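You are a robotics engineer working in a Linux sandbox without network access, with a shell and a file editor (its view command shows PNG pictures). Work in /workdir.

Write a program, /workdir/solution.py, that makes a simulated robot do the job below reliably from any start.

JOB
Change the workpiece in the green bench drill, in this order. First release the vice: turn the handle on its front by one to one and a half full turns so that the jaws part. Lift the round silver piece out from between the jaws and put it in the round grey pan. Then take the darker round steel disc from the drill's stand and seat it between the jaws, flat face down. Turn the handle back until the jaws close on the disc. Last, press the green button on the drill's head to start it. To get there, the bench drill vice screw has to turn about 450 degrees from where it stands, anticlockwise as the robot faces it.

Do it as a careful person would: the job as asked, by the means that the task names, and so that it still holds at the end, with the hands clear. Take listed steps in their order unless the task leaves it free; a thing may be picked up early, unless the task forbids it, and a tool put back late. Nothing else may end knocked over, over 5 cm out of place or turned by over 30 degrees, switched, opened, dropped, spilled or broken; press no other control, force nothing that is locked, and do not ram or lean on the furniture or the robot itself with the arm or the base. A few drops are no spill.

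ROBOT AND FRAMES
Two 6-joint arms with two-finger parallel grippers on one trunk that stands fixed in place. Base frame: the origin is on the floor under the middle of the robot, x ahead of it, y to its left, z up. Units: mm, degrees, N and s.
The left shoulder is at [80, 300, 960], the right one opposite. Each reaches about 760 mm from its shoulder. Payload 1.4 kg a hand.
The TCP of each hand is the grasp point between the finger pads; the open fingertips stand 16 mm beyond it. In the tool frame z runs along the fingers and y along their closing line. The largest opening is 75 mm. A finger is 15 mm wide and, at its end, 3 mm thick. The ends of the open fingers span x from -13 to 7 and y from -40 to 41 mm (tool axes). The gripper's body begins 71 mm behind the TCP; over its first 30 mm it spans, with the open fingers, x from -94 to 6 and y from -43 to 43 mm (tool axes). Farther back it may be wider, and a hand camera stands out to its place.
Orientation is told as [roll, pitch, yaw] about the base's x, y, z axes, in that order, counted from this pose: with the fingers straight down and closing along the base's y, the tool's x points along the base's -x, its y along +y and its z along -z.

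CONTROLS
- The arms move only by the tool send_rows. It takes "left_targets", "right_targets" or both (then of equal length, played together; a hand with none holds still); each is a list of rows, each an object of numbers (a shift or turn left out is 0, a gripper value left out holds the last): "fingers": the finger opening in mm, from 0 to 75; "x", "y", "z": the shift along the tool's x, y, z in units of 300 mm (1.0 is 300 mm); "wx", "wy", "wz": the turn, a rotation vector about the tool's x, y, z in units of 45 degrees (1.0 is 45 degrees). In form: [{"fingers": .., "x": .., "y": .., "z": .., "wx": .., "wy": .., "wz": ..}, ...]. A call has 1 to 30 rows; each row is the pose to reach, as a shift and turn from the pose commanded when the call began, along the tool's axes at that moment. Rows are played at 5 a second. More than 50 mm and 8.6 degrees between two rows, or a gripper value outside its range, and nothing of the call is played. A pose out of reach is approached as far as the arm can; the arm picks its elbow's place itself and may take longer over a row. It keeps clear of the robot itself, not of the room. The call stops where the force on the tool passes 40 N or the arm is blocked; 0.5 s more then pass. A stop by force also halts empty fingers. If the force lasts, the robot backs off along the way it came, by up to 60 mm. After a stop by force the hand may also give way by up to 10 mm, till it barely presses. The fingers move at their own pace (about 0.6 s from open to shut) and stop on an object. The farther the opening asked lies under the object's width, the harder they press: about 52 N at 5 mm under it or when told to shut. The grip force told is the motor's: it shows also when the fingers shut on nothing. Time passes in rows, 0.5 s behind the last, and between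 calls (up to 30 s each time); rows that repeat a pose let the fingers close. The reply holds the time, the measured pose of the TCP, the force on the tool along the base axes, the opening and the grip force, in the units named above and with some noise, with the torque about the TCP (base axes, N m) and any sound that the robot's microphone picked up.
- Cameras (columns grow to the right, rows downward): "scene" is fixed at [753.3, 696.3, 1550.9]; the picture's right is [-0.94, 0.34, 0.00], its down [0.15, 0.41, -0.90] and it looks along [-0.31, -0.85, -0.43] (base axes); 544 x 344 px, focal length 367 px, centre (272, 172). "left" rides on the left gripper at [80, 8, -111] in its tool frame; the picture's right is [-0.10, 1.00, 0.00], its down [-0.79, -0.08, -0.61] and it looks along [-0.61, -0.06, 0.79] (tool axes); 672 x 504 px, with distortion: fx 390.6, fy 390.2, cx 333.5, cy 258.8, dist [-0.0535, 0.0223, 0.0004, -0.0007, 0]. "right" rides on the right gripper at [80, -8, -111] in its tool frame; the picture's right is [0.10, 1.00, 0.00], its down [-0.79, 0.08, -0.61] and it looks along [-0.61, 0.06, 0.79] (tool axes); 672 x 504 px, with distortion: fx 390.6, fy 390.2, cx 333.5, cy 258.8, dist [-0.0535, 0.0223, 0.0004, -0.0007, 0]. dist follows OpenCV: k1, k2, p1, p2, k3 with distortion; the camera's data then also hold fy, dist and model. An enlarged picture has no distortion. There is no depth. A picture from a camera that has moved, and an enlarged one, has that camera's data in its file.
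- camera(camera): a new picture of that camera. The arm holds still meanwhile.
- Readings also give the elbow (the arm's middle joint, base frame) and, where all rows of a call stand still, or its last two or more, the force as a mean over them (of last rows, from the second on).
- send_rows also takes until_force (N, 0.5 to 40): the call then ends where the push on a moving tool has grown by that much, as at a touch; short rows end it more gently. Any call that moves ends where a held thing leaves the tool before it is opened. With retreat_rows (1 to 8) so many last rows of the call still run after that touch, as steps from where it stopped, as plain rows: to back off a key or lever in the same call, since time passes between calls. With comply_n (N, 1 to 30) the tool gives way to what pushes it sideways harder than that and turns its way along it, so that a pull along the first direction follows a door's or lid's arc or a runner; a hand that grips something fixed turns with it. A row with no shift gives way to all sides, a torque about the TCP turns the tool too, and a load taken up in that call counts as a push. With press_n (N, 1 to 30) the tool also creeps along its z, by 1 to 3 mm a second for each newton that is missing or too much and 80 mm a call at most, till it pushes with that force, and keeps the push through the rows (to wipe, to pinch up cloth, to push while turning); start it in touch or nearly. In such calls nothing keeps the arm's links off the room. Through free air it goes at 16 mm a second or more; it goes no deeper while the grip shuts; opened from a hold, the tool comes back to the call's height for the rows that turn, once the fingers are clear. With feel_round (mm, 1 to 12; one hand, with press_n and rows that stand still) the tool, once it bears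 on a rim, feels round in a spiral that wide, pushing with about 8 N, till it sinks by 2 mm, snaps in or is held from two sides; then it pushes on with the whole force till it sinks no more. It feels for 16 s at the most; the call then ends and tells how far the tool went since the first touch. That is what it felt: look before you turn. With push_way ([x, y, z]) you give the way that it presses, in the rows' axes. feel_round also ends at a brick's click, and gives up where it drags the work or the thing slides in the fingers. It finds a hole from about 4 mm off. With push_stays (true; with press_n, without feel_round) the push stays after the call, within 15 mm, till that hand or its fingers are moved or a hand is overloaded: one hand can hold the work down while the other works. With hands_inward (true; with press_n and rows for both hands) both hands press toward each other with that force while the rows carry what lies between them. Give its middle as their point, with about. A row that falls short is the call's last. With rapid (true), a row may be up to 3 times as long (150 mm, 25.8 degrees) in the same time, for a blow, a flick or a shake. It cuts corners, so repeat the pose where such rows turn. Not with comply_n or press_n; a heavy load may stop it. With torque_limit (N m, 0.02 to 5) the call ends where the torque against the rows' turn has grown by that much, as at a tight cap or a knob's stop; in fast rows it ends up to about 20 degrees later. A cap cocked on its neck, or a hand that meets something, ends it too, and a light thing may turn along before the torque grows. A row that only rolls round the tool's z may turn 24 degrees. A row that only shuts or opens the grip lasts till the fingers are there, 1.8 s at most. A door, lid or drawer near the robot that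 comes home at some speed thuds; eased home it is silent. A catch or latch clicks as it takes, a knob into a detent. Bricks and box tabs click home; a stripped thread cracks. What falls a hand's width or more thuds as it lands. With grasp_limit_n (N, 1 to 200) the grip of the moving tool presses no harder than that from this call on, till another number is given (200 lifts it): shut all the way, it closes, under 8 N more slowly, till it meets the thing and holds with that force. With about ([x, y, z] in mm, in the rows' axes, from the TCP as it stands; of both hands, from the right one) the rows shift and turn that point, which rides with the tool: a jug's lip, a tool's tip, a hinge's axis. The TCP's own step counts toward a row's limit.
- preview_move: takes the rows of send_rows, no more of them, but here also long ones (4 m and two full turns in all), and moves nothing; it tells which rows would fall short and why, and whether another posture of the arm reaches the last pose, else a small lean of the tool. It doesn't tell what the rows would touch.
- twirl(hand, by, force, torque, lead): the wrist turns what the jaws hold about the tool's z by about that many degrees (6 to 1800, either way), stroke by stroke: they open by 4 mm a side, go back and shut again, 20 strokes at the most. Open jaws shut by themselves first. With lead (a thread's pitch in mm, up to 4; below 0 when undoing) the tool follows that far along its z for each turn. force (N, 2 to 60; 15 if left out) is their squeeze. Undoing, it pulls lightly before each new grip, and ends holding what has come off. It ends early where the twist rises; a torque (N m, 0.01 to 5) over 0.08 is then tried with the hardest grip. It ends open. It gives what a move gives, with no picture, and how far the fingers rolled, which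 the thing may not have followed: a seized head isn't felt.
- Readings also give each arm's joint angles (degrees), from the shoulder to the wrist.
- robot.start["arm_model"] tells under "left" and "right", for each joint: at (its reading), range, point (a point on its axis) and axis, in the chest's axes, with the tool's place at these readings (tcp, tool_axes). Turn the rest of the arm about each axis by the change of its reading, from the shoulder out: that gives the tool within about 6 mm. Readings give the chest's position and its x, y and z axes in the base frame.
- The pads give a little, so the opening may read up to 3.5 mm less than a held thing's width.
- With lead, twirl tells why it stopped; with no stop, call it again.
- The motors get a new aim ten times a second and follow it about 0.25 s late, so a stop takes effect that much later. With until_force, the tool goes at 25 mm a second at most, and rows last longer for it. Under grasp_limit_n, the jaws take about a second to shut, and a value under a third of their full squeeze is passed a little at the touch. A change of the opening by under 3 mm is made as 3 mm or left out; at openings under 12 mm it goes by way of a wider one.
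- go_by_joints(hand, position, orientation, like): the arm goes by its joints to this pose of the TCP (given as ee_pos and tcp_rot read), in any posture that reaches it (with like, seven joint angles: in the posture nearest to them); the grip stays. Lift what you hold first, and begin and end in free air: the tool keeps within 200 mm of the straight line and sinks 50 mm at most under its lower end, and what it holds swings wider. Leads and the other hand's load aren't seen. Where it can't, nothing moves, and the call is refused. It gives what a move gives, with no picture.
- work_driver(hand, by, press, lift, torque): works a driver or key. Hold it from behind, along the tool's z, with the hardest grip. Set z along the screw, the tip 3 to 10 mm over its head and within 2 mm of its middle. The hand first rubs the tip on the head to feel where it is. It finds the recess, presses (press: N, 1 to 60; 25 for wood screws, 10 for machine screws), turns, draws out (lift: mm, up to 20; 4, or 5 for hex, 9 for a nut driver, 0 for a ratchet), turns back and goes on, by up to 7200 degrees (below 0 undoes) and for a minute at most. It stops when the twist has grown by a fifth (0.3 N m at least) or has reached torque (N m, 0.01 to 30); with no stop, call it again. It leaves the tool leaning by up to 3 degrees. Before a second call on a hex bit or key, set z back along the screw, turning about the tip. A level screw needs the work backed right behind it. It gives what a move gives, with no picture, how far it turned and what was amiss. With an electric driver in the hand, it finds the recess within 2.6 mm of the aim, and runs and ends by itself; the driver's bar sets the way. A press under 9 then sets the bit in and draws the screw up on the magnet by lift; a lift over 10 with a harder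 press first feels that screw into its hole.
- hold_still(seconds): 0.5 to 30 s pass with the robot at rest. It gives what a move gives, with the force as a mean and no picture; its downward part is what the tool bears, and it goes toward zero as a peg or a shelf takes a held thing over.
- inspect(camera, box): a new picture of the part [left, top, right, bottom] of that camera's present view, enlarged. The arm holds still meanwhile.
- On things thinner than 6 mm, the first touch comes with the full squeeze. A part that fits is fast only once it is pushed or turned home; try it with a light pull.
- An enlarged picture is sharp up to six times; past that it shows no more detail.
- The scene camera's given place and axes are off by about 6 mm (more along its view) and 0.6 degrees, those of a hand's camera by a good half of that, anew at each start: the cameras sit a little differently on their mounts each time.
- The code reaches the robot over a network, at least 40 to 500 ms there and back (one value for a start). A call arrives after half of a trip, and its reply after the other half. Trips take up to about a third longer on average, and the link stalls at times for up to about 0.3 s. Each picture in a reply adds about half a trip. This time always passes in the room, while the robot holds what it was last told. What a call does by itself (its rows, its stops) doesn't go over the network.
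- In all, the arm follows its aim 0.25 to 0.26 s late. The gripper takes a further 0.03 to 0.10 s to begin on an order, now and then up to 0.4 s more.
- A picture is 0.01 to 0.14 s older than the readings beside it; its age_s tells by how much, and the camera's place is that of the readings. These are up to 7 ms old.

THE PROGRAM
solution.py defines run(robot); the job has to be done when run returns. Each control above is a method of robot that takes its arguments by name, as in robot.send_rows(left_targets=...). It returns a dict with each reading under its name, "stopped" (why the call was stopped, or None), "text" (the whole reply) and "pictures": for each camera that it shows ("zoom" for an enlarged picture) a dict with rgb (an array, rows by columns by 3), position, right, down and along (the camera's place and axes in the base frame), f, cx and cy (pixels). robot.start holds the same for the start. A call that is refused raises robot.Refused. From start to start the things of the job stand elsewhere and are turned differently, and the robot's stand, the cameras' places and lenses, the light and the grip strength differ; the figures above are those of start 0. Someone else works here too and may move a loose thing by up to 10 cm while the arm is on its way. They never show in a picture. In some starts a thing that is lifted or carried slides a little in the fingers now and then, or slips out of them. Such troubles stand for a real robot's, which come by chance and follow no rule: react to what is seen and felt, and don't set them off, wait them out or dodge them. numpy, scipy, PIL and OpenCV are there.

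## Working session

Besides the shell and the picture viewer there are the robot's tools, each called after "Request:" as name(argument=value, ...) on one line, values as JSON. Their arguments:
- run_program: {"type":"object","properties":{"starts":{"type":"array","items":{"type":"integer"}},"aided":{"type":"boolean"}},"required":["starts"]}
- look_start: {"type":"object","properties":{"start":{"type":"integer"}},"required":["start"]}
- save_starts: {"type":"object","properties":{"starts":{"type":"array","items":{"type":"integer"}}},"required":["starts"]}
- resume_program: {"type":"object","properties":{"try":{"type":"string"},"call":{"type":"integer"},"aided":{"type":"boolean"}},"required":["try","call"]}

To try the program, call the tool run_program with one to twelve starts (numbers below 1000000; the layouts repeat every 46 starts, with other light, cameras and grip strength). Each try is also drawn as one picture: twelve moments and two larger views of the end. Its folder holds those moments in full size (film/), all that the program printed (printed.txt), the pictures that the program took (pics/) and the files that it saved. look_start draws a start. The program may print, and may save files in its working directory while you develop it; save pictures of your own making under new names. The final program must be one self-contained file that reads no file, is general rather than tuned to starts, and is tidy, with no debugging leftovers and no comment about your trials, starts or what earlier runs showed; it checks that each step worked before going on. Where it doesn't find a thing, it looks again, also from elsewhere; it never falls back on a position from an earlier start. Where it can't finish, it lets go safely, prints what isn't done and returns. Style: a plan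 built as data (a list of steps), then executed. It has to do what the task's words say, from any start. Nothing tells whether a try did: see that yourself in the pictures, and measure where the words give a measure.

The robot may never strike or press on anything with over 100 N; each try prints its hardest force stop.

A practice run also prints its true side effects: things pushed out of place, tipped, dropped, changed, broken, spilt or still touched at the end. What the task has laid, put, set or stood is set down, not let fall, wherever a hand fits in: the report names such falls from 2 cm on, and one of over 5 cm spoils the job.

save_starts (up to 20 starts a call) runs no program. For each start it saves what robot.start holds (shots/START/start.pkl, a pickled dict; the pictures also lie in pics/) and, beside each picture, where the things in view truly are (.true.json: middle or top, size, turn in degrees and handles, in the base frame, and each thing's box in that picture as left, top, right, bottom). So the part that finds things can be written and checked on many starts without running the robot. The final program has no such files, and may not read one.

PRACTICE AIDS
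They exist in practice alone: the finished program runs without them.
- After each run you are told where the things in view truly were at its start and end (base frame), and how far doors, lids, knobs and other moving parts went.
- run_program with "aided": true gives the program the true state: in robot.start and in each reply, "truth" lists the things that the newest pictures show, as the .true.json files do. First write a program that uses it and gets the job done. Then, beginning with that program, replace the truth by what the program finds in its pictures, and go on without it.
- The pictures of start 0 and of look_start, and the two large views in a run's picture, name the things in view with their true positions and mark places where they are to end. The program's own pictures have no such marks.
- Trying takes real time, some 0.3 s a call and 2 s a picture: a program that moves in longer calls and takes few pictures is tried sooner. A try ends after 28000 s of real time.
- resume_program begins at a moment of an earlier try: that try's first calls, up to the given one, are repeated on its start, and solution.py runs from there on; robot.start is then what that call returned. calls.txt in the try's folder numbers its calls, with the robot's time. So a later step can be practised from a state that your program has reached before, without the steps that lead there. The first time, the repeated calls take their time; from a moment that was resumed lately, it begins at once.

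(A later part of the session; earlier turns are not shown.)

```bash
cd /workdir && cat src/10_geometry.py src/20_model.py src/30_vision.py
```

```text
import collections
import copy
import itertools

import cv2
import numpy as np
from scipy.spatial import ConvexHull
from scipy.spatial.transform import Rotation

X, Y, Z = np.eye(3)


# ---------------------------------------------------------------- geometry

def unit(v):
    v = np.asarray(v, float)
    return v / np.linalg.norm(v, axis=-1, keepdims=True)


def turn(vector):
    """Rotation matrix of a rotation vector in degrees."""
    return cv2.Rodrigues(np.radians(np.asarray(vector, float)))[0]


def turn_vector(rotation):
    return Rotation.from_matrix(rotation).as_rotvec(degrees=True)


def pose(rotation=np.eye(3), position=(0, 0, 0)):
    matrix = np.eye(4)
    matrix[:3, :3], matrix[:3, 3] = rotation, position
    return matrix


def shift(vector):
    return pose(position=vector)


def swing(vector, point):
    """Rotation about a point."""
    rotation = turn(vector)
    return pose(rotation, point - rotation @ point)


def nudge(step, point=np.zeros(3)):
    """Small motion: three shifts and three turns about a point."""
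    return shift(step[:3]) @ swing(step[3:6], point)


def inverse(matrix):
    return pose(matrix[:3, :3].T, -matrix[:3, :3].T @ matrix[:3, 3])


def carry(matrix, points):
    return np.asarray(points, float) @ matrix[:3, :3].T + matrix[:3, 3]


def wrap(degrees):
    return (degrees + 180) % 360 - 180


def lathe(origin, axis, profile, sides=24):
    """Points of a body of revolution; the profile lists (place along the axis, radius)."""
    across = unit(np.cross(axis, Y if abs(axis[1]) < 0.9 else X))
    angles = np.arange(sides)[:, None] * 2 * np.pi / sides
    ring = np.cos(angles) * across + np.sin(angles) * np.cross(axis, across)
    return np.concatenate([np.asarray(origin) + axis * at + ring * radius for at, radius in profile])


def ball(centre, radius, sides=16):
    angles = np.linspace(0, np.pi, sides // 2 + 1)
    return lathe(centre, Z, zip(radius * np.cos(angles), radius * np.sin(angles)), sides)


def block(xs, ys, zs, radius=0.0, sides=12):
    """Points of a box whose edges are rounded, or with four sides chamfered."""
    rounding = ball((0, 0, 0), 1.0, sides) if radius else np.zeros((1, 3))
    points = []
    for signs in itertools.product((-1, 1), repeat=3):
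        corner = [span[sign > 0] - sign * radius for span, sign in zip((xs, ys, zs), signs)]
        points.append(corner + radius * rounding[(rounding * signs > -1e-9).all(1)])
    return np.concatenate(points)


class Solid:
    """A convex body with a finish: 'green', 'plain' (any other colour) or 'shiny'."""

    def __init__(self, name, finish, points):
        self.name, self.finish, self.points = name, finish, np.asarray(points, float)
        hull = ConvexHull(self.points)
        _, first, facet = np.unique(hull.equations.round(4) + 0.0, axis=0, return_index=True, return_inverse=True)
        self.planes = hull.equations[first]
        facet = facet.ravel()
        triangle, corner = np.nonzero(facet[:, None] < facet[hull.neighbors])
        self.edges = np.c_[hull.simplices[triangle, (corner + 1) % 3], hull.simplices[triangle, (corner + 2) % 3]]
        self.sides = np.c_[facet[triangle], facet[hull.neighbors[triangle, corner]]]
        self.sharp = (self.planes[self.sides[:, 0], :3] * self.planes[self.sides[:, 1], :3]).sum(1) < 0.8
        self.centre = (self.points.min(0) + self.points.max(0)) / 2
        self.radius = np.linalg.norm(self.points - self.centre, axis=1).max()

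    def moved(self, matrix):
        other = copy.copy(self)
        other.points, other.centre = carry(matrix, self.points), carry(matrix, self.centre)
        other.planes = self.planes @ inverse(matrix)
        return other


def moved(solids, matrix):
    return [solid.moved(matrix) for solid in solids]


def cast(solids, eye, rays):
    """For unit rays from the eye: which solid each meets first (-1 for none), and how far away."""
    index, depth = np.full(len(rays), -1), np.full(len(rays), np.inf)
    for number, solid in enumerate(solids):
        offset = solid.centre - eye
        near = np.flatnonzero(offset @ offset - np.maximum(rays @ offset, 0) ** 2 < solid.radius ** 2)
        if not len(near):
            continue
        slope = rays[near] @ solid.planes[:, :3].T
        slope[slope == 0] = 1e-12
        reach = -(solid.planes @ np.r_[eye, 1]) / slope
        enter = np.where(slope < 0, reach, -np.inf).max(1)
        leave = np.where(slope > 0, reach, np.inf).min(1)
        hit = (enter < leave) & (enter > 0) & (enter < depth[near])
        index[near[hit]], depth[near[hit]] = number, enter[hit]
    return index, depth


# ---------------------------------------------------------------- shapes
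# The drill's frame has its origin on the floor under the spindle, x along the vice screw away
# from the operator, y to the operator's left and z up.

STAND_TOP = 770.0
PAN_FLOOR = 774.0
BASE_TOP = 829.0
SEAT = 910.0                            # floor of the gap between the jaws
DECK = 928.0                            # flat back of the sliding jaw
JAW_TOP = 931.0
FIXED_FACE, SLIDING_FACE = 20.4, -22.6  # the jaws' faces; the sliding one at zero travel
SCREW_LEAD = 4.0
HUB = np.array([-232.0, 0.0, 905.8])
CRANK_RADIUS = 37.3
BUTTON = np.array([-63.0, 22.5, 1240.3])
LAMP = np.array([-54.0, 0.0, 1280.0])
PIECE_RADIUS = 20.0
PIECE_HEIGHT = {'silver piece': 29.0, 'steel disc': 20.0}
PIECE_WEIGHT = {'silver piece': 0.95, 'steel disc': 1.9}
STAND_POSE = pose(turn(20 * Z), (32, 3, 0))
STAND_HALF = np.array([400.0, 235.0])
SCENE_ERROR = [5, 5, 8, 0.5, 0.5, 0.5]  # how far the fixed camera may be from where it is said to be

STAND = Solid('stand', 'green', block((-400, 400), (-235, 235), (730, STAND_TOP))).moved(STAND_POSE)
DRILL = [
    Solid('bed', 'green', block((-180, 70), (-55.5, 55.5), (850, 881.5), 8)),
    Solid('slide', 'plain', block((-100, 30), (-42, 42), (875, SEAT))),
    Solid('fixed plate', 'plain', block((FIXED_FACE, 27.8), (-54.8, 54.8), (900, 928.5))),
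    Solid('fixed jaw', 'green', np.r_[block((27.5, 60), (-55, 55), (870, 929.5), 5, 4),
                                      block((27.5, 70), (-55, 55), (870, 914), 5, 4)]),
    Solid('label', 'plain', block((-115, -45), (-55.8, -40), (857.5, 873.5))),
    Solid('swivel', 'green', lathe((-40, 0, 0), Z, [(820, 78), (836, 78)], 32)),
    Solid('base', 'green', block((-110, 283), (-122, 122), (765, BASE_TOP), 21)),
    Solid('foot', 'green', lathe((180, 0, 0), Z, [(815, 70), (1024, 38.5)])),
    Solid('column', 'shiny', lathe((180, 0, 0), Z, [(1000, 33), (1200, 33)])),
    Solid('head', 'green', block((-50, 250.5), (-65, 65), (1170, 1350), 19.5)),
    Solid('cover', 'green', block((-80.5, 419), (-91, 91), (1309, 1416), 27.5)),
    Solid('name plate', 'plain', block((-80.8, 0), (-55, 55), (1350, 1380))),
    Solid('start button', 'green', lathe(BUTTON, X, [(0, 11.8), (20, 11.8)])),
    Solid('stop button', 'shiny', lathe(BUTTON * (1, -1, 1), X, [(0, 11.8), (20, 11.8)])),
    Solid('chuck', 'shiny', lathe((0, 0, 0), Z, [(1061, 13.4), (1125, 21.6), (1190, 21.6)])),
    Solid('bit', 'shiny', lathe((0, 0, 0), Z, [(1001, 1.9), (1070, 1.9)], 8)),
    Solid('collar', 'shiny', lathe(HUB, X, [(19.2, 21.5), (38.8, 21.5)])),
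    Solid('neck', 'shiny', lathe(HUB, X, [(0, 10.8), (25, 10.8)])),
    Solid('hub', 'shiny', ball(HUB, 15.9)),
]
# Known only roughly: they hide things and are kept clear of, but are not matched to pictures.
SURROUNDINGS = [
    STAND,
    Solid('feed lever', 'shiny', np.r_[ball((60, -85, 1230), 26), ball((-78, -98, 1345), 22)]),
    Solid('motor', 'green', lathe((330, 0, 0), Z, [(1140, 80), (1310, 80)])),
    Solid('post', 'green', lathe((325, 345, 0), Z, [(700, 35), (1600, 35)], 8)),
]
SLIDING_JAW = [
    Solid('deck', 'green', block((-171, -50), (-49, 49), (883, DECK), 9)),
    Solid('sliding jaw', 'green', block((-66.8, -30.8), (-54.8, 54.8), (911, JAW_TOP), 5, 4)),
    Solid('sliding plate', 'plain', block((-30.8, SLIDING_FACE), (-54.8, 54.8), (911.5, 928.5))),
]
CRANK = [
    Solid('weight', 'shiny', ball(HUB - 25 * Z, 13.8)),
    Solid('bar', 'shiny', lathe(HUB, Z, [(0, 6.7), (35, 6.7)], 12)),
    Solid('knob', 'shiny', ball(HUB + CRANK_RADIUS * Z, 10.9)),
    Solid('peg', 'shiny', lathe(HUB + CRANK_RADIUS * Z, X, [(-44.8, 5.5), (-41, 7.2), (-28, 9), (-7, 4.8)], 12)),
]
PIECES = {name: Solid(name, 'shiny', lathe((0, 0, 0), Z, [(0, 18.5), (1.5, 20), (height - 1.5, 20), (height, 18.5)], 32))
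          for name, height in PIECE_HEIGHT.items()}
MATCHED = {solid.name for solid in DRILL + SLIDING_JAW}
PAN_RINGS = lathe((0, 0, 0), Z, [(0, 64.5), (40, 70.2), (0, 60.5), (40, 66.2)], 16).reshape(4, 16, 3)
PAN = [Solid('pan', 'plain', PAN_RINGS[:, [side - 1, side]].reshape(-1, 3)) for side in range(16)] + [
    Solid('pan', 'plain', lathe((0, 0, 0), Z, [(0, 64), (PAN_FLOOR - STAND_TOP, 64)], 16))]
# The sides of the loose things take on the colours around them, so each is looked for by its top.
TOPS = {name: Solid(name, 'shiny', lathe((0, 0, 0), Z, [(height - 1.6, 19.6), (height, 18.2)], 32))
        for name, height in PIECE_HEIGHT.items()}
TOPS['pan'] = Solid('pan', 'shiny', lathe((0, 0, 0), Z, [(39, 70.1), (39.8, 69.6)], 48))
TRUNK = [
    Solid('trunk', 'plain', block((-70, 130), (-390, 390), (850, 925))),
    Solid('trunk', 'plain', lathe((0, 0, 0), Z, [(0, 70), (850, 70)], 12)),
    Solid('trunk', 'plain', lathe((-10, 0, 0), Z, [(900, 35), (1700, 35)], 12)),
]

# Sections through a finger in the tool's frame: z, x of its back, its thickness, its back's set-off.
FINGER_SECTIONS = [(14.5, -5.5, 2.5, 0), (-10, -28, 6.4, 0.8), (-31, -47, 14.6, 2.4), (-55, -62, 24.8, 2), (-61, -62, 24.8, 2)]
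FINGER_EDGE = 6.5                       # x of the finger's straight edge
FINGER_END = 16.0
FINGERS = [(side, Solid('finger', 'shiny', [(x, side * y, z) for z, back, thick, set_off in FINGER_SECTIONS[first:first + count]
                                            for x, y in ((FINGER_EDGE, 0), (FINGER_EDGE, thick), (back, thick), (back, set_off))]))
           for side in (1, -1) for first, count in ((0, 2), (1, 2), (2, 3))]
PALM = [
    Solid('palm', 'plain', block((-94, 7), (-64, 64), (-83, -60))),
    Solid('palm', 'plain', lathe((-44, 0, 0), Z, [(-200, 31), (-83, 31)], 12)),
]


def crank_pose(angle):
    """The crank turned anticlockwise, as the operator faces it, from where its peg is on top."""
    return swing(-angle * X, HUB)


def hand_solids(opening):
    return [finger.moved(shift(side * opening / 2 * Y)) for side, finger in FINGERS] + PALM


# ---------------------------------------------------------------- pictures

UNPAINTED = 0.6                         # the weight of an edge that green paint does not bear out


def sample(image, pixels):
    """Interpolated values of an image at pixel positions of shape (rows, columns, 2)."""
    places = (pixels - 0.5).astype(np.float32)
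    return cv2.remap(image, places[..., 0], places[..., 1], cv2.INTER_LINEAR, borderMode=cv2.BORDER_REPLICATE)


def greenness(rgb):
    """Near 1 on the machine's green paint and near 0 on everything else."""
    red, green, blue = np.moveaxis(rgb, -1, 0)
    return np.clip(((green - 0.7 * red - 0.3 * blue) / (green + 12) - 0.07) / 0.13, 0, 1)


class View:
    """A picture without distortion, and the pose that its camera reports."""

    def __init__(self, picture):
        self.focal = np.array([picture['f'], picture.get('fy', picture['f'])])
        self.middle = np.array([picture['cx'], picture['cy']])
        rgb = np.ascontiguousarray(picture['rgb'])
        if picture.get('dist') is not None:
            matrix = np.array([[self.focal[0], 0, self.middle[0]], [0, self.focal[1], self.middle[1]], [0, 0, 1]])
            rgb = cv2.undistort(rgb, matrix, np.asarray(picture['dist'], float))
        self.rgb = cv2.GaussianBlur(rgb.astype(np.float32), (0, 0), 0.7)
        self.size = np.array(rgb.shape[1::-1])
        axes = np.c_[picture['right'], picture['down'], picture['along']]
        self.pose = pose(Rotation.from_matrix(axes).as_matrix(), picture['position'])

    def project(self, points):
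        """Pixels of points given in the camera's frame."""
        return self.middle + self.focal * points[..., :2] / np.maximum(points[..., 2:], 1e-3)

    def rays(self, pixels):
        return unit(np.c_[(pixels - self.middle) / self.focal, np.ones(len(pixels))])

    def holds(self, pixels, border=3):
        return ((pixels > border) & (pixels < self.size - border)).all(-1)

    def edge_field(self, blur):
        """Per pixel: the direction of its edge (as a doubled angle) and the slope of its greenness."""
        dx, dy = (cv2.Sobel(self.rgb, -1, *order) / (8 * self.rgb.mean(2, keepdims=True) + 160) for order in ((1, 0), (0, 1)))
        doubled = np.dstack([(dx * dx - dy * dy).sum(2), 2 * (dx * dy).sum(2)])
        doubled /= np.linalg.norm(doubled, axis=2, keepdims=True) + 0.05 ** 2
        green = greenness(cv2.GaussianBlur(self.rgb, (0, 0), 0.8))
        slope = np.dstack([cv2.Sobel(green, -1, 1, 0), cv2.Sobel(green, -1, 0, 1)]) / 2
        field = cv2.GaussianBlur(np.dstack([doubled, slope]), (0, 0), blur)
        field[[0, -1]] = field[:, [0, -1]] = 0
        return field


class Outline:
    """Points on the visible edges of solids that are given in a camera's frame."""

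    def __init__(self, view, solids, wanted, spacing=5.0):
        rows = [np.zeros((0, 4))]
        for number, solid in enumerate(solids):
            if not wanted(solid):
                continue
            facing = (solid.planes[:, 3] > 0)[solid.sides]
            chosen = (facing[:, 0] != facing[:, 1]) | (facing.all(1) & solid.sharp & (solid.finish != 'shiny'))
            edges = solid.edges[chosen]
            ends = solid.points[edges]
            length = np.linalg.norm(ends[:, 0] - ends[:, 1], axis=1)
            direction = (ends[:, 0] - ends[:, 1]) / length[:, None]
            seen = length * np.linalg.norm(np.cross(direction, unit(ends.mean(1))), axis=1)
            steps = np.cumsum(seen * view.focal[0] / np.maximum(ends[..., 2].mean(1), 60) / spacing)
            marks = np.arange(0.5, steps[-1] if len(steps) else 0)
            which = np.searchsorted(steps, marks)
            begins = np.r_[0, steps][which]
            rows.append(np.c_[np.full(len(marks), number), edges[which], (marks - begins) / (steps[which] - begins)])
        rows = np.concatenate(rows)
        self.owner, self.ends, self.share = rows[:, 0].astype(int), rows[:, 1:3].astype(int), rows[:, 3:]
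        points = self.points(solids)
        self.pixels = view.project(points)
        along = view.project(self.points(solids, 1e-3)) - self.pixels + 1e-12
        self.normals = unit(along[:, ::-1] * (1, -1))
        self.keep((points[:, 2] > 30) & view.holds(self.pixels))
        distance = np.linalg.norm(self.points(solids), axis=1)
        met = [cast(solids, np.zeros(3), view.rays(self.pixels + side * self.normals)) for side in (-1.2, 1.2)]
        slack = 1.0 + 6 * distance / view.focal[0]
        own = [index == self.owner for index, _ in met]
        hidden = [~mine & (depth < distance - slack) for mine, (_, depth) in zip(own, met)]
        paint = np.array([float(solid.finish == 'green') for solid in solids] + [0.5])
        self.contrast = paint[met[1][0]] - paint[met[0][0]]
        names = np.array([solid.name for solid in solids] + [''])
        seam = (met[0][0] != met[1][0]) & (names[met[0][0]] == names[met[1][0]])
        self.keep((own[0] | own[1]) & ~hidden[0] & ~hidden[1] & ~seam)

    def keep(self, mask):
        for name, values in list(vars(self).items()):
            setattr(self, name, values[mask])

    def points(self, solids, further=0.0):
        every = np.concatenate([solid.points for solid in solids])
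        first = np.cumsum([0] + [len(solid.points) for solid in solids])[self.owner]
        share = self.share + further
        return every[first + self.ends[:, 0]] * (1 - share) + every[first + self.ends[:, 1]] * share

    def scores(self, view, field, solids, motions):
        """How well the outline lies on the picture's edges after each of the motions."""
        across, down = self.normals.T
        pattern = np.c_[across ** 2 - down ** 2, 2 * across * down, self.contrast[:, None] * self.normals]
        points = np.c_[self.points(solids), np.ones(len(pattern))].astype(np.float32)
        return np.concatenate([
            sample(field, view.project(points @ batch[:, :3].transpose(0, 2, 1))).reshape(len(batch), -1) @ pattern.ravel()
            for batch in np.array_split(np.asarray(motions, np.float32), len(motions) // 500 + 1)])

    def matches(self, view, reach, count=4):
        """The picture's best edges along each normal: their offsets in pixels and their strengths."""
        offsets = np.arange(-reach - 3.0, reach + 4.0)
        line = self.pixels[:, None] + offsets[:, None] * self.normals[:, None]
        along = self.normals[:, None, ::-1] * (1, -1)
        colour = np.mean([sample(view.rgb, line + side * along) for side in (-1.5, 0, 1.5)], axis=0)
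        level = colour.mean(2)
        slope = np.linalg.norm(colour[:, 2:] - colour[:, :-2], axis=2) / (level[:, 2:] + level[:, :-2] + 40)
        green = greenness(colour)
        step = (green[:, 6:] + green[:, 5:-1] - green[:, 1:-5] - green[:, :-6]) / 2
        before, middle, after = slope[:, 1:-3], slope[:, 2:-2], slope[:, 3:-1]
        sign = self.contrast[:, None]
        agree = np.clip(step * np.sign(sign) / 0.5, -1, 1)
        gate = np.where(sign == 0, UNPAINTED, np.where(abs(sign) == 1, 0.2 + 0.8 * agree, 0.5 + 0.5 * agree)).clip(0.03)
        strength = middle ** 2 / (middle ** 2 + 0.07 ** 2) * gate * (middle >= before) * (middle > after)
        strength *= view.holds(line[:, 3:-3])
        place = offsets[3:-3] + 0.5 * (after - before) / np.maximum(2 * middle - before - after, 1e-6)
        best = np.argsort(-strength, axis=1)[:, :count]
        return np.take_along_axis(place, best, 1).clip(-reach, reach), np.take_along_axis(strength, best, 1)


Fit = collections.namedtuple('Fit', 'values covariance support count')


def align(views, build, wanted, spread, start=None, reaches=(12, 6, 3)):
    """Adjust parameters until the model's edges lie on those of the pictures.

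    build(parameters) gives, for each view, the solids in that camera's frame; spread is how far
    each parameter may be from zero, or their covariance. The result tells what share of
    how many outline points the pictures bear out.
    """
    values = np.zeros(len(spread)) if start is None else np.array(start, float)
    prior = np.linalg.inv(spread if np.ndim(spread) == 2 else np.diag(np.square(spread)))
    for reach in reaches:
        scenes = build(values)
        outlines = [Outline(view, solids, wanted) for view, solids in zip(views, scenes)]
        seen = [number for number, outline in enumerate(outlines) if len(outline.owner)]
        if not seen:
            return Fit(values, np.linalg.inv(prior), 0.0, 0)
        found = [outlines[n].matches(views[n], reach) for n in seen]
        offsets, strengths = (np.concatenate(part) for part in zip(*found))
        columns = []
        for step in np.eye(len(values)) * 0.01:
            changed = build(values + step)
            columns.append(np.concatenate([
                ((views[n].project(outlines[n].points(changed[n])) - outlines[n].pixels) * outlines[n].normals).sum(1)
                for n in seen]) / 0.01)
        jacobian, change = np.array(columns).T, np.zeros(len(values))
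        for width in np.geomspace(reach / 2, max(reach / 8, 0.8), 12):
            misses = offsets - (jacobian @ change)[:, None]
            weights = strengths * np.exp(-0.5 * (misses / width) ** 2)
            weights /= weights.sum(1, keepdims=True) + 0.15
            trust = 0.25 / max(width, 1.0) ** 2
            information = trust * (jacobian.T * weights.sum(1)) @ jacobian + prior
            pull = trust * jacobian.T @ (weights * misses).sum(1) - prior @ (values + change)
            change += np.linalg.solve(information, pull)
        values = values + change
    support = (strengths * np.exp(-0.5 * (misses / 1.2) ** 2)).max(1).mean()
    return Fit(values, np.linalg.inv(information), float(support), len(offsets))


def best_apart(places, scores, distance, count):
    """The highest-scoring places that lie at least the distance apart, as indices."""
    scores, chosen = np.array(scores, float), []
    while len(chosen) < count and np.isfinite(scores).any():
        chosen.append(int(scores.argmax()))
        scores[np.linalg.norm(places - places[chosen[-1]], axis=1) < distance] = -np.inf
    return chosen


def grid(*axes):
    return np.stack(np.meshgrid(*axes, indexing='ij'), -1).reshape(-1, len(axes))


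def shifts(vectors):
    matrices = np.tile(np.eye(4), (len(vectors), 1, 1))
    matrices[:, :3, 3] = vectors
    return matrices


def is_matched(solid):
    return solid.name in MATCHED


def find_drill(view, robot_solids):
    """Where the drill stands in a picture of the whole scene: (fit, pose in the base frame), best first."""
    to_camera, field = inverse(view.pose), view.edge_field(1.8)
    machine = DRILL + SLIDING_JAW + [STAND]
    offsets = grid(np.arange(-144, 150, 12), np.arange(-144, 150, 12), [0])
    motions = shifts(offsets @ to_camera[:3, :3].T)
    places, scores = [], []
    for x, y, yaw in grid((550, 850), (-300, 0, 300), np.arange(-105, 106, 5)):
        solids = moved(machine, to_camera @ pose(turn(yaw * Z), (x, y, 0)))
        outline = Outline(view, solids, lambda solid: True, 7)
        if len(outline.owner):
            places.append(offsets + (x, y, yaw))
            scores.append(outline.scores(view, field, solids, motions))
    places, found = np.concatenate(places), []
    blockers = moved(robot_solids, to_camera)
    for x, y, yaw in places[best_apart(places * (1, 1, 5), np.concatenate(scores), 40, 6)]:
        def stance(values):
            return pose(turn((yaw + values[8]) * Z), (x + values[6], y + values[7], 0))

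        fit = align([view], lambda values: [moved(machine, nudge(values) @ to_camera @ stance(values)) + blockers],
                    lambda solid: is_matched(solid) or solid.name == 'stand', SCENE_ERROR + [20, 20, 4], None, (8, 6, 4, 3))
        found.append((fit, stance(fit.values)))
    return sorted(found, key=lambda entry: -(entry[0].support - 0.15) * entry[0].count)


def lock_on(view, solids, blockers, wanted, spread, random, frame=np.eye(4)):
    """Fit the small motion, told in a frame, that brings solids from where they are expected to where they are seen."""
    def build(values):
        return [moved(solids, frame @ nudge(values) @ inverse(frame)) + blockers]

    scene = solids + blockers
    outline = Outline(view, scene, wanted, 8)
    starts = [np.zeros(6)]
    if len(outline.owner) > 10:
        guesses = random.multivariate_normal(np.zeros(6), 1.5 * spread, 10000)
        motions = shifts(guesses[:, :3])
        motions[:, :3, :3] = Rotation.from_rotvec(guesses[:, 3:], degrees=True).as_matrix()
        starts.append(guesses[outline.scores(view, view.edge_field(3), scene, frame @ motions @ inverse(frame)).argmax()])
    fits = [align([view], build, wanted, spread, start, (12, 7, 4, 3)) for start in starts]
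    return max(fits, key=lambda fit: fit.support - 0.001 * fit.values @ np.linalg.solve(spread, fit.values))


class Sight:
    """A view whose camera has a known place in the drill's frame; sure if the view itself bears that out."""

    def __init__(self, view, to_camera, blockers, sure=True):
        self.view, self.to_camera, self.blockers, self.sure = view, to_camera, blockers, sure

    def scene(self, solids):
        return moved(solids, self.to_camera) + self.blockers

    def fit(self, build, others, spread, reaches=(8, 5, 3)):
        """Align the solids that build(values) gives, in the drill's frame, among the others."""
        rest, names = self.scene(others), {solid.name for solid in build(np.zeros(len(spread)))}
        return align([self.view], lambda values: [moved(build(values), self.to_camera) + rest],
                     lambda solid: solid.name in names, spread, None, reaches)

    def merit(self, top, others):
        """How much the picture shows a round top: an edge all round, and a smooth face that is not green."""
        view, scene = self.view, self.scene([top] + others)
        face = carry(self.to_camera, lathe(top.centre, Z, [(0, share * top.radius) for share in (0.25, 0.55, 0.8)], 16))
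        pixels = view.project(face)
        plain = (cast(scene, np.zeros(3), unit(face))[0] == 0) & view.holds(pixels)
        outline = Outline(view, scene, lambda solid: solid is scene[0], 3)
        if plain.mean() < 0.25 or len(outline.owner) < 8:
            return 0.0
        outline.contrast[:] = 0
        offsets, strengths = outline.matches(view, 4)
        edge = (strengths * np.exp(-0.5 * (offsets / 1.5) ** 2)).max(1).mean() / UNPAINTED
        rough = np.linalg.norm(sample(view.edge_field(1.0), pixels[None, plain])[..., :2], axis=2).mean()
        return float((edge - rough) * (1 - greenness(sample(view.rgb, pixels[None, plain])).mean()) * min(1, 0.35 + plain.mean()))

    def search(self, top, others, places, count=6):
        """The likeliest of the places for a thing with a round top, each refined: [(merit, place)], best first."""
        view, rest = self.view, self.scene(others)
        seen = carry(self.to_camera, places + top.centre)
        inside = view.holds(view.project(seen), -20) & (seen[:, 2] > 60) & (unit(seen) @ self.to_camera[:3, 2] < -0.17)
        if not inside.any():
            return []
        places, seen = places[inside], seen[inside]
        scale = view.focal[0] / np.median(seen[:, 2])
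        field, scores = view.edge_field(float(np.clip(1.5 * scale, 1.0, 4.0))), np.full(len(places), -np.inf)
        spacing = float(np.clip(top.radius * scale / 10, 1.5, 6))
        _, cell = np.unique(places // 40, axis=0, return_inverse=True)
        for members in (np.flatnonzero(cell.ravel() == number) for number in range(cell.max() + 1)):
            middle = places[members].mean(0)
            solids = [top.moved(self.to_camera @ shift(middle))]
            outline = Outline(view, solids, lambda _: True, spacing)
            if len(outline.owner) > 8:
                outline.contrast *= 2
                motions = shifts((places[members] - middle) @ self.to_camera[:3, :3].T)
                scores[members] = outline.scores(view, field, solids, motions) / (len(outline.owner) + 10)
        marks = lathe(np.zeros(3), Z, [(0, 0.8 * top.radius)], 4) @ self.to_camera[:3, :3].T
        depths = np.array([cast(rest, np.zeros(3), unit(seen + mark))[1] for mark in marks])
        scores[(depths < np.linalg.norm(seen, axis=1) - top.radius).all(0)] = -np.inf
        found = []
        for place in places[best_apart(places, scores, 12, count)]:
            fit = self.fit(lambda values: [top.moved(shift(place + (*values, 0)))], others, [5, 5],
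                           np.clip(np.array([5, 3, 2]) * scale, 3, 14).round())
            place = place + (*fit.values, 0)
            found.append((self.merit(top.moved(shift(place)), others), place))
        return sorted(found, key=lambda entry: -entry[0])
```

```bash
cd /workdir && cat src/40_arm.py src/50_control.py
```

```text
# ---------------------------------------------------------------- arms

TOOL_DOWN = np.diag([-1.0, 1.0, -1.0])
TURNING_JOINTS = [0, 1, 3, 4, 5, 6]
DIRECTIONS = unit(np.r_[[Z, -Z], lathe((0, 0, 0), Z, [(0, 1)], 24), lathe((0, 0, 0), Z, [(1, 1), (-1, 1)], 8),
                        lathe((0, 0, 0), Z, [(2.4, 1), (-2.4, 1), (1, 2.4), (-1, 2.4)], 4)]).astype(np.float32)


def tool_axes(azimuth, tilt, roll=0.0):
    """Fingers tilted from straight down toward an azimuth, then rolled about themselves."""
    return turn(azimuth * Z) @ turn(-tilt * Y) @ TOOL_DOWN @ turn(roll * Z)


def between(start, end, millimetres, degrees):
    """Poses along the straight way from start (left out) to end, in steps no longer than given."""
    vector, way = turn_vector(end[:3, :3] @ start[:3, :3].T), end[:3, 3] - start[:3, 3]
    count = int(max(np.linalg.norm(way) / millimetres, np.linalg.norm(vector) / degrees)) + 1
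    return [pose(turn(vector * k / count) @ start[:3, :3], start[:3, 3] + way * k / count) for k in range(1, count + 1)]


def beads(start, end, radius, count):
    return np.c_[np.linspace(start, end, count), np.full(count, radius)]


class Obstacles:
    """Quick, slightly pessimistic distances from spheres to convex solids."""

    def __init__(self, solids):
        self.extents = np.array([(solid.points @ DIRECTIONS.T).max(0) for solid in solids], np.float32)
        self.low = np.array([solid.points.min(0) for solid in solids])
        self.high = np.array([solid.points.max(0) for solid in solids])

    def clearance(self, spheres, horizon=60.0):
        centres, radii = spheres[:, :3], spheres[:, 3]
        apart = np.maximum(self.low[:, None] - centres, centres - self.high[:, None]).max(2) - radii
        solid, sphere = np.nonzero(apart < horizon)
        if not len(solid):
            return horizon
        gaps = ((centres.astype(np.float32) @ DIRECTIONS.T)[sphere] - self.extents[solid]).max(1) - radii[sphere]
        return min(horizon, float(gaps.min()))


class Kinematics:
    """One arm's chain of six joints, in the base frame."""

    def __init__(self, start, name):
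        model = start['arm_model'][name]
        chest = pose(np.array(start['chest axes']).T, start['chest position'])
        self.home = np.array(model['at'])[TURNING_JOINTS]
        self.low, self.high = np.array(model['range'])[TURNING_JOINTS].T
        self.points = carry(chest, np.array(model['point'])[TURNING_JOINTS])
        self.axes = unit(np.array(model['axis'])[TURNING_JOINTS] @ chest[:3, :3].T)
        self.tool = chest @ pose(Rotation.from_matrix(np.array(model['tool_axes']).T).as_matrix(), model['tcp'])
        twists = np.zeros((6, 4, 4))
        twists[:, :3, :3] = np.cross(np.eye(3), self.axes[:, None])
        twists[:, :3, 3] = np.cross(self.points, self.axes)
        self.twists, self.squares = twists, twists @ twists

    def chain(self, joints):
        """The tool's pose, and a point and the direction of each joint's axis."""
        angles = np.radians(joints - self.home)[:, None, None]
        links = np.eye(4) + np.sin(angles) * self.twists + (1 - np.cos(angles)) * self.squares
        for k in range(1, 6):
            links[k] = links[k - 1] @ links[k]
        points = (links[:, :3, :3] @ self.points[..., None])[..., 0] + links[:, :3, 3]
        return links[5] @ self.tool, points, (links[:, :3, :3] @ self.axes[..., None])[..., 0]

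    def solve(self, target, near, forward=None, spare=3.0):
        """Joint angles near the given ones that put the tool at the target; None if there are none."""
        joints, low = np.array(near, float), self.low + spare + [0, 0, 5, 0, 0, 0]
        for _ in range(40):
            tool, points, axes = (forward or self.chain)(joints)
            miss = np.r_[target[:3, 3] - tool[:3, 3], 200 * cv2.Rodrigues(target[:3, :3] @ tool[:3, :3].T)[0].ravel()]
            if miss @ miss < 0.01:
                return joints
            jacobian = np.c_[np.cross(axes, tool[:3, 3] - points), 200 * axes]
            step = np.degrees(np.linalg.solve(jacobian @ jacobian.T + 60 * np.eye(6), jacobian @ miss))
            before, joints = joints, np.clip(joints + step * min(1, 25 / np.abs(step).max()), low, self.high - spare)
            if np.abs(joints - before).max() < 0.003:
                break
        return joints if miss @ miss < 0.3 else None


def hand_spheres(opening, camera):
    """Spheres that cover the gripper, in the tool's frame."""
    finger = np.concatenate([
        beads((4.5, 1.5, 14), (4.5, 2, -58), 2, 13), beads((-4, 1.5, 14), (-45, 3, -31), 2, 11),
        beads((2.5, 3.5, -10), (2.5, 21, -54), 4, 6), beads((-24, 3.5, -10), (-56, 20, -45), 4, 6),
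        beads((-56, 6, -45), (-88, 6, -56), 7, 4), beads((-88, 20, -56), (-2, 20, -62), 8, 6)])
    finger[:, 1] += opening / 2
    palm = [beads((x, -36, -71), (x, 36, -71), 12, 5) for x in (-5, -31, -57, -83)]
    return np.concatenate([finger, finger * (1, -1, 1, 1), *palm, beads((-44, 0, -100), (-44, 0, -175), 31, 4),
                           beads((-82, 0, -98), (-82, 0, -98), 20, 1), beads((0, 0, camera[2]), camera, 7, 8),
                           beads(camera, camera, 17, 1)])


def link_spheres(chain):
    """Spheres that cover the upper arm, the forearm and the wrist, in the frame of the chain."""
    tool, points, _ = chain
    wrist = carry(tool, (-44, 0, -170))
    outward = unit(points[4] - carry(tool, (-44, 0, -167)))
    return np.concatenate([beads((points[1] + 2 * points[2]) / 3, points[2], 42, 3), beads(points[2], points[3], 42, 7)[1:],
                           beads(wrist + 45 * outward, wrist + 66 * outward, 39, 2)])


def arm_solids(chain, opening, camera):
    """The whole arm as solids, in the frame of the chain."""
    tool, points, _ = chain
    spheres = link_spheres(chain)
    limbs = [(points[1], points[2], 40), (points[2], points[3], 40), (spheres[-2, :3], spheres[-1, :3], 37),
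             (carry(tool, (-20, 0, camera[2])), carry(tool, camera), 12)]
    return moved(hand_solids(opening), tool) + [
        Solid('arm', 'plain', np.r_[ball(start, radius, 8), ball(end, radius, 8)]) for start, end, radius in limbs]


def find_way(start, goal, free, low, high, random):
    """A list of joint postures from start to goal whose straight connections are free, or None."""
    def passable(a, b):
        count = int(np.abs(b - a).max() / 1.5) + 2
        order = sorted(range(1, count), key=lambda k: -(k & -k))
        return all(free(a + (b - a) * k / count) for k in order)

    def grow(tree, toward, stride):
        nearest = int(np.argmin(np.abs(np.array([node for node, _ in tree]) - toward).sum(1)))
        way = toward - tree[nearest][0]
        node = tree[nearest][0] + way * min(1, stride / max(np.abs(way).max(), 1e-9))
        if free(node) and passable(tree[nearest][0], node):
            tree.append((node, nearest))
            return True
        return False

    def trace(tree):
        nodes, at = [], len(tree) - 1
        while at is not None:
            nodes.append(tree[at][0])
            at = tree[at][1]
        return nodes

    if passable(start, goal):
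        return [start, goal]
    trees = [[(start, None)], [(goal, None)]]
    for attempt in range(900):
        this, other = trees[attempt % 2], trees[1 - attempt % 2]
        around = start + (goal - start) * random.random() + random.normal(0, 18 + attempt / 20, 6)
        if grow(this, np.clip(around, low, high), 14) and grow(other, this[-1][0], 360):
            way = trace(trees[0])[::-1] + trace(trees[1])[1:]
            for _ in range(40):
                first, last = sorted(random.integers(0, len(way), 2))
                if last - first > 1 and passable(way[first], way[last]):
                    way = way[:first + 1] + way[last:]
            return way
    return None


# ---------------------------------------------------------------- moving and looking with one arm

DEAD_BAND = np.array([0.15, 0.7, 0.5, 0.45, 0.28, 0.25])    # degrees by which friction holds each joint back
STIFFNESS = np.array([1400, 1400, 1400, 190, 190, 190])     # newton millimetres a degree
# An arm's errors: where the drill stands (6), what its joints read (6), how its hand sits on the wrist (6).
ARM_ERROR = np.array([13, 13, 2, 0.3, 0.3, 0.8] + [1.5] * 6 + [2, 2, 2, 1.2, 1.2, 1.2])
ARM_DRIFT = np.array([0] * 6 + [0.12] * 6 + [0.6, 0.6, 0.6, 0.1, 0.1, 0.1])
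SEEDS = np.array([(0, 50, 60, 0, 90, 0), (0, 20, 120, -40, 90, 0)], float)
WIDE_OPEN = 75.0
FAST, LADEN, STEADY, GENTLE = (30, 6), (20, 4), (10, 3), (4, 1.5)   # millimetres and degrees a row


class Setback(Exception):
    """Something did not go as planned."""


class Arm:
    """An arm with its camera. Its poses are true ones in the drill's frame, as far as its looks have taught it."""

    def __init__(self, robot, name, random):
        self.robot, self.name, self.random = robot, name, random
        self.kinematics = Kinematics(robot.start, name)
        self.lead, self.bias, self.held, self.weight = np.zeros(6), np.zeros(6), None, 0.0
        self.read(robot.start)
        self.goal = self.aim = self.last_look = self.joints
        view = View(robot.start['pictures'][name])
        self.stated_mount = inverse(view.pose) @ self.kinematics.chain(self.joints)[0]
        fingers = hand_solids(self.opening)
        fit = align([view], lambda values: [moved(fingers, nudge(values) @ self.stated_mount)],
                    lambda solid: solid.name == 'finger', [3, 3, 3.5, 0.3, 0.3, 0.3], None, (24, 16, 8, 4, 3))
        self.mount = nudge(fit.values) @ self.stated_mount
        self.camera = inverse(self.mount)[:3, 3]

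    def start_from(self, drill):
        self.to_drill, self.calibrated = inverse(drill), False
        self.learn(np.zeros(len(ARM_ERROR)), np.diag(ARM_ERROR ** 2))

    def learn(self, errors, doubt):
        self.errors, self.doubt = errors, doubt
        self.frame, self.seat = nudge(errors[:6], HUB / (2, 1, 1)) @ self.to_drill, nudge(errors[12:])

    def read(self, reply):
        rotation = Rotation.from_euler('xyz', reply[self.name + '_tcp_rot'], degrees=True).as_matrix()
        self.joints = np.array(reply[self.name + '_joint angles'])[TURNING_JOINTS]
        self.refine(pose(rotation @ TOOL_DOWN, reply[self.name + '_ee_pos']))
        self.opening = reply[self.name + '_gripper_width']
        self.reply = reply

    def refine(self, stated_tool):
        joints = self.kinematics.solve(stated_tool, self.joints, spare=-10)
        self.joints = self.joints if joints is None else joints

    def rebase(self, share=1.0):
        """In free air: go on from where the arm is, and take a share of its miss as a lasting one."""
        self.goal, self.bias = self.joints, self.bias + share * (self.goal - self.joints)

    def chain(self, joints):
        tool, points, axes = self.kinematics.chain(joints + self.errors[6:12])
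        return self.frame @ tool @ self.seat, carry(self.frame, points), axes @ self.frame[:3, :3].T

    def tool(self):
        return self.chain(self.joints)[0]

    def force(self):
        return self.frame[:3, :3] @ self.reply[self.name + '_contact_force']

    def sag(self, joints):
        """Degrees by which each joint gives under the weight that the hand carries."""
        tool, points, axes = self.chain(joints)
        return -self.weight * np.cross(axes, tool[:3, 3] - points)[:, 2] / STIFFNESS

    def solids(self):
        return arm_solids(self.chain(self.joints), self.opening, self.camera)

    def hand(self):
        """Spheres that cover the hand and what it holds, in the tool's frame."""
        load = [] if self.held is None else [[(*self.held.centre, 25)]]
        return np.concatenate([hand_spheres(self.opening, self.camera)] + load)

    def spheres(self, joints, hand):
        """The arm's spheres in a posture, with those of the hand given in the tool's frame."""
        chain = self.chain(joints)
        return np.r_[np.c_[carry(chain[0], hand[:, :3]), hand[:, 3]], link_spheres(chain)]

    def postures(self, poses, near=None, spare=3.0):
        """A posture for each of the poses, each following on the last; None if one is out of reach."""
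        for seed in SEEDS if near is None else [near]:
            found = [seed]
            for target in poses:
                found.append(self.kinematics.solve(target, found[-1], self.chain, spare))
                if found[-1] is None:
                    break
            else:
                return found[1:]
        return None

    def leeway(self, joints):
        """Degrees to the nearest end of a joint's range."""
        return np.minimum(joints - self.kinematics.low, self.kinematics.high - joints).min()

    def send(self, rows, **options):
        try:
            reply = self.robot.send_rows(**{self.name + '_targets': rows}, **options)
        except self.robot.Refused as refusal:
            raise Setback(f'a move was refused: {refusal}')
        self.read(reply)
        if reply['stopped']:
            self.goal, self.aim, self.lead, self.bias = self.joints, self.joints - self.sag(self.joints), np.zeros(6), np.zeros(6)
        return reply['stopped']

    def follow(self, postures, eagerness=3.0):
        """Go through the postures, one a row, leading each joint by its friction and its load."""
        aims = [self.kinematics.chain(self.aim)[0]]
        for posture in postures:
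            self.lead = np.clip(self.lead + eagerness * (posture - self.goal), -DEAD_BAND, DEAD_BAND)
            self.goal, self.aim = posture, posture + self.lead + self.bias - self.sag(posture)
            aims += between(aims[-1], self.kinematics.chain(self.aim)[0], 45, 8)
        for first in range(1, len(aims), 30):
            steps = [inverse(aims[first - 1]) @ aim for aim in aims[first:first + 30]]
            rows = [np.r_[step[:3, 3] / 300, turn_vector(step[:3, :3]) / 45].tolist() for step in steps]
            stopped = self.send([dict(zip(('x', 'y', 'z', 'wx', 'wy', 'wz'), row)) for row in rows])
            if stopped:
                raise Setback(f'the {self.name} arm was stopped: {stopped}')

    def sweep(self, way, pace):
        """Go straight, by the joints, from each posture of the way to the next."""
        postures, last = [], self.chain(way[0])[0]
        for start, end in zip(way, way[1:]):
            fine = np.linspace(start, end, int(np.abs(end - start).max() / 0.25) + 2)[1:]
            for number, posture in enumerate(fine, 1):
                tool = self.chain(posture)[0]
                if number == len(fine) or len(between(last, tool, *pace)) > 1:
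                    postures.append(posture)
                    last = tool
        self.follow(postures)

    def trace(self, poses):
        """Go through the poses, one a row."""
        postures = self.postures(poses, self.goal, 0.5)
        if postures is None:
            raise Setback(f'the {self.name} arm cannot follow its way')
        self.follow(postures)

    def glide(self, poses, pace):
        """Go straight from where the tool is aimed through each of the poses."""
        corners = [self.chain(self.goal)[0]] + list(poses)
        self.trace([step for pair in zip(corners, corners[1:]) for step in between(*pair, *pace)])

    def slide(self, vector, pace=GENTLE):
        self.glide([shift(vector) @ self.chain(self.goal)[0]], pace)

    def settle(self, target, limits):
        """In free air: bring the tool to the target, within limits along the drill's axes. Tells if it got there."""
        weights = 1 / np.r_[limits, 2.0, 2.0, 2.0]
        for attempt in range(10):
            tool, points, axes = self.chain(self.joints)
            miss = weights * np.r_[target[:3, 3] - tool[:3, 3], turn_vector(target[:3, :3] @ tool[:3, :3].T)]
            self.rebase()
            if np.abs(miss[:3]).max() < 1 and np.abs(miss[3:]).max() < 1.5:
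                return True
            jacobian = weights * np.c_[np.radians(np.cross(axes, tool[:3, 3] - points)), axes]
            step = np.linalg.solve(jacobian @ jacobian.T + 0.15 * np.eye(6), jacobian @ miss)
            self.follow([self.goal + step * (0.65 if attempt else 0.8)], 1.3)
        return False

    def relax(self):
        """Stop pressing on whatever the hand touches."""
        self.sweep([self.goal, self.joints], STEADY)

    def fingers(self, opening):
        self.send([{'fingers': opening}])
        return self.opening

    def look(self, solids, blockers):
        """Take a picture, and learn the arm's errors from how the drill lies in it."""
        view = View(self.robot.camera(camera=self.name)['pictures'][self.name])
        self.refine(view.pose @ self.stated_mount)
        travel = min(1.0, 0.1 + np.abs(self.joints - self.last_look).max() / 30)
        errors, doubt, self.last_look = self.errors, self.doubt + np.diag(ARM_DRIFT ** 2) * travel, self.joints
        expected, columns = self.mount @ inverse(self.tool()), []
        for step in np.eye(len(errors)) * 0.01:
            self.learn(errors + step, doubt)
            change = self.mount @ inverse(self.tool()) @ inverse(expected)
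            columns.append(np.r_[change[:3, 3], turn_vector(change[:3, :3])] / 0.01)
        jacobian = np.array(columns).T
        spread = jacobian @ doubt @ jacobian.T
        hand = moved(hand_solids(self.opening), self.mount) + moved(blockers, expected)
        load = [] if self.held is None else [self.held.moved(self.mount)]
        fit = lock_on(view, moved(solids, expected), hand + load, is_matched, spread, self.random)
        self.learn(errors, doubt)
        sure = fit.support > 0.25 and fit.count > 80
        if sure:
            self.calibrated = True
            gain = doubt @ jacobian.T @ np.linalg.inv(spread)
            self.learn(errors + gain @ fit.values, doubt - gain @ (spread - fit.covariance) @ gain.T)
        return Sight(view, self.mount @ inverse(self.tool()), hand, sure)
```

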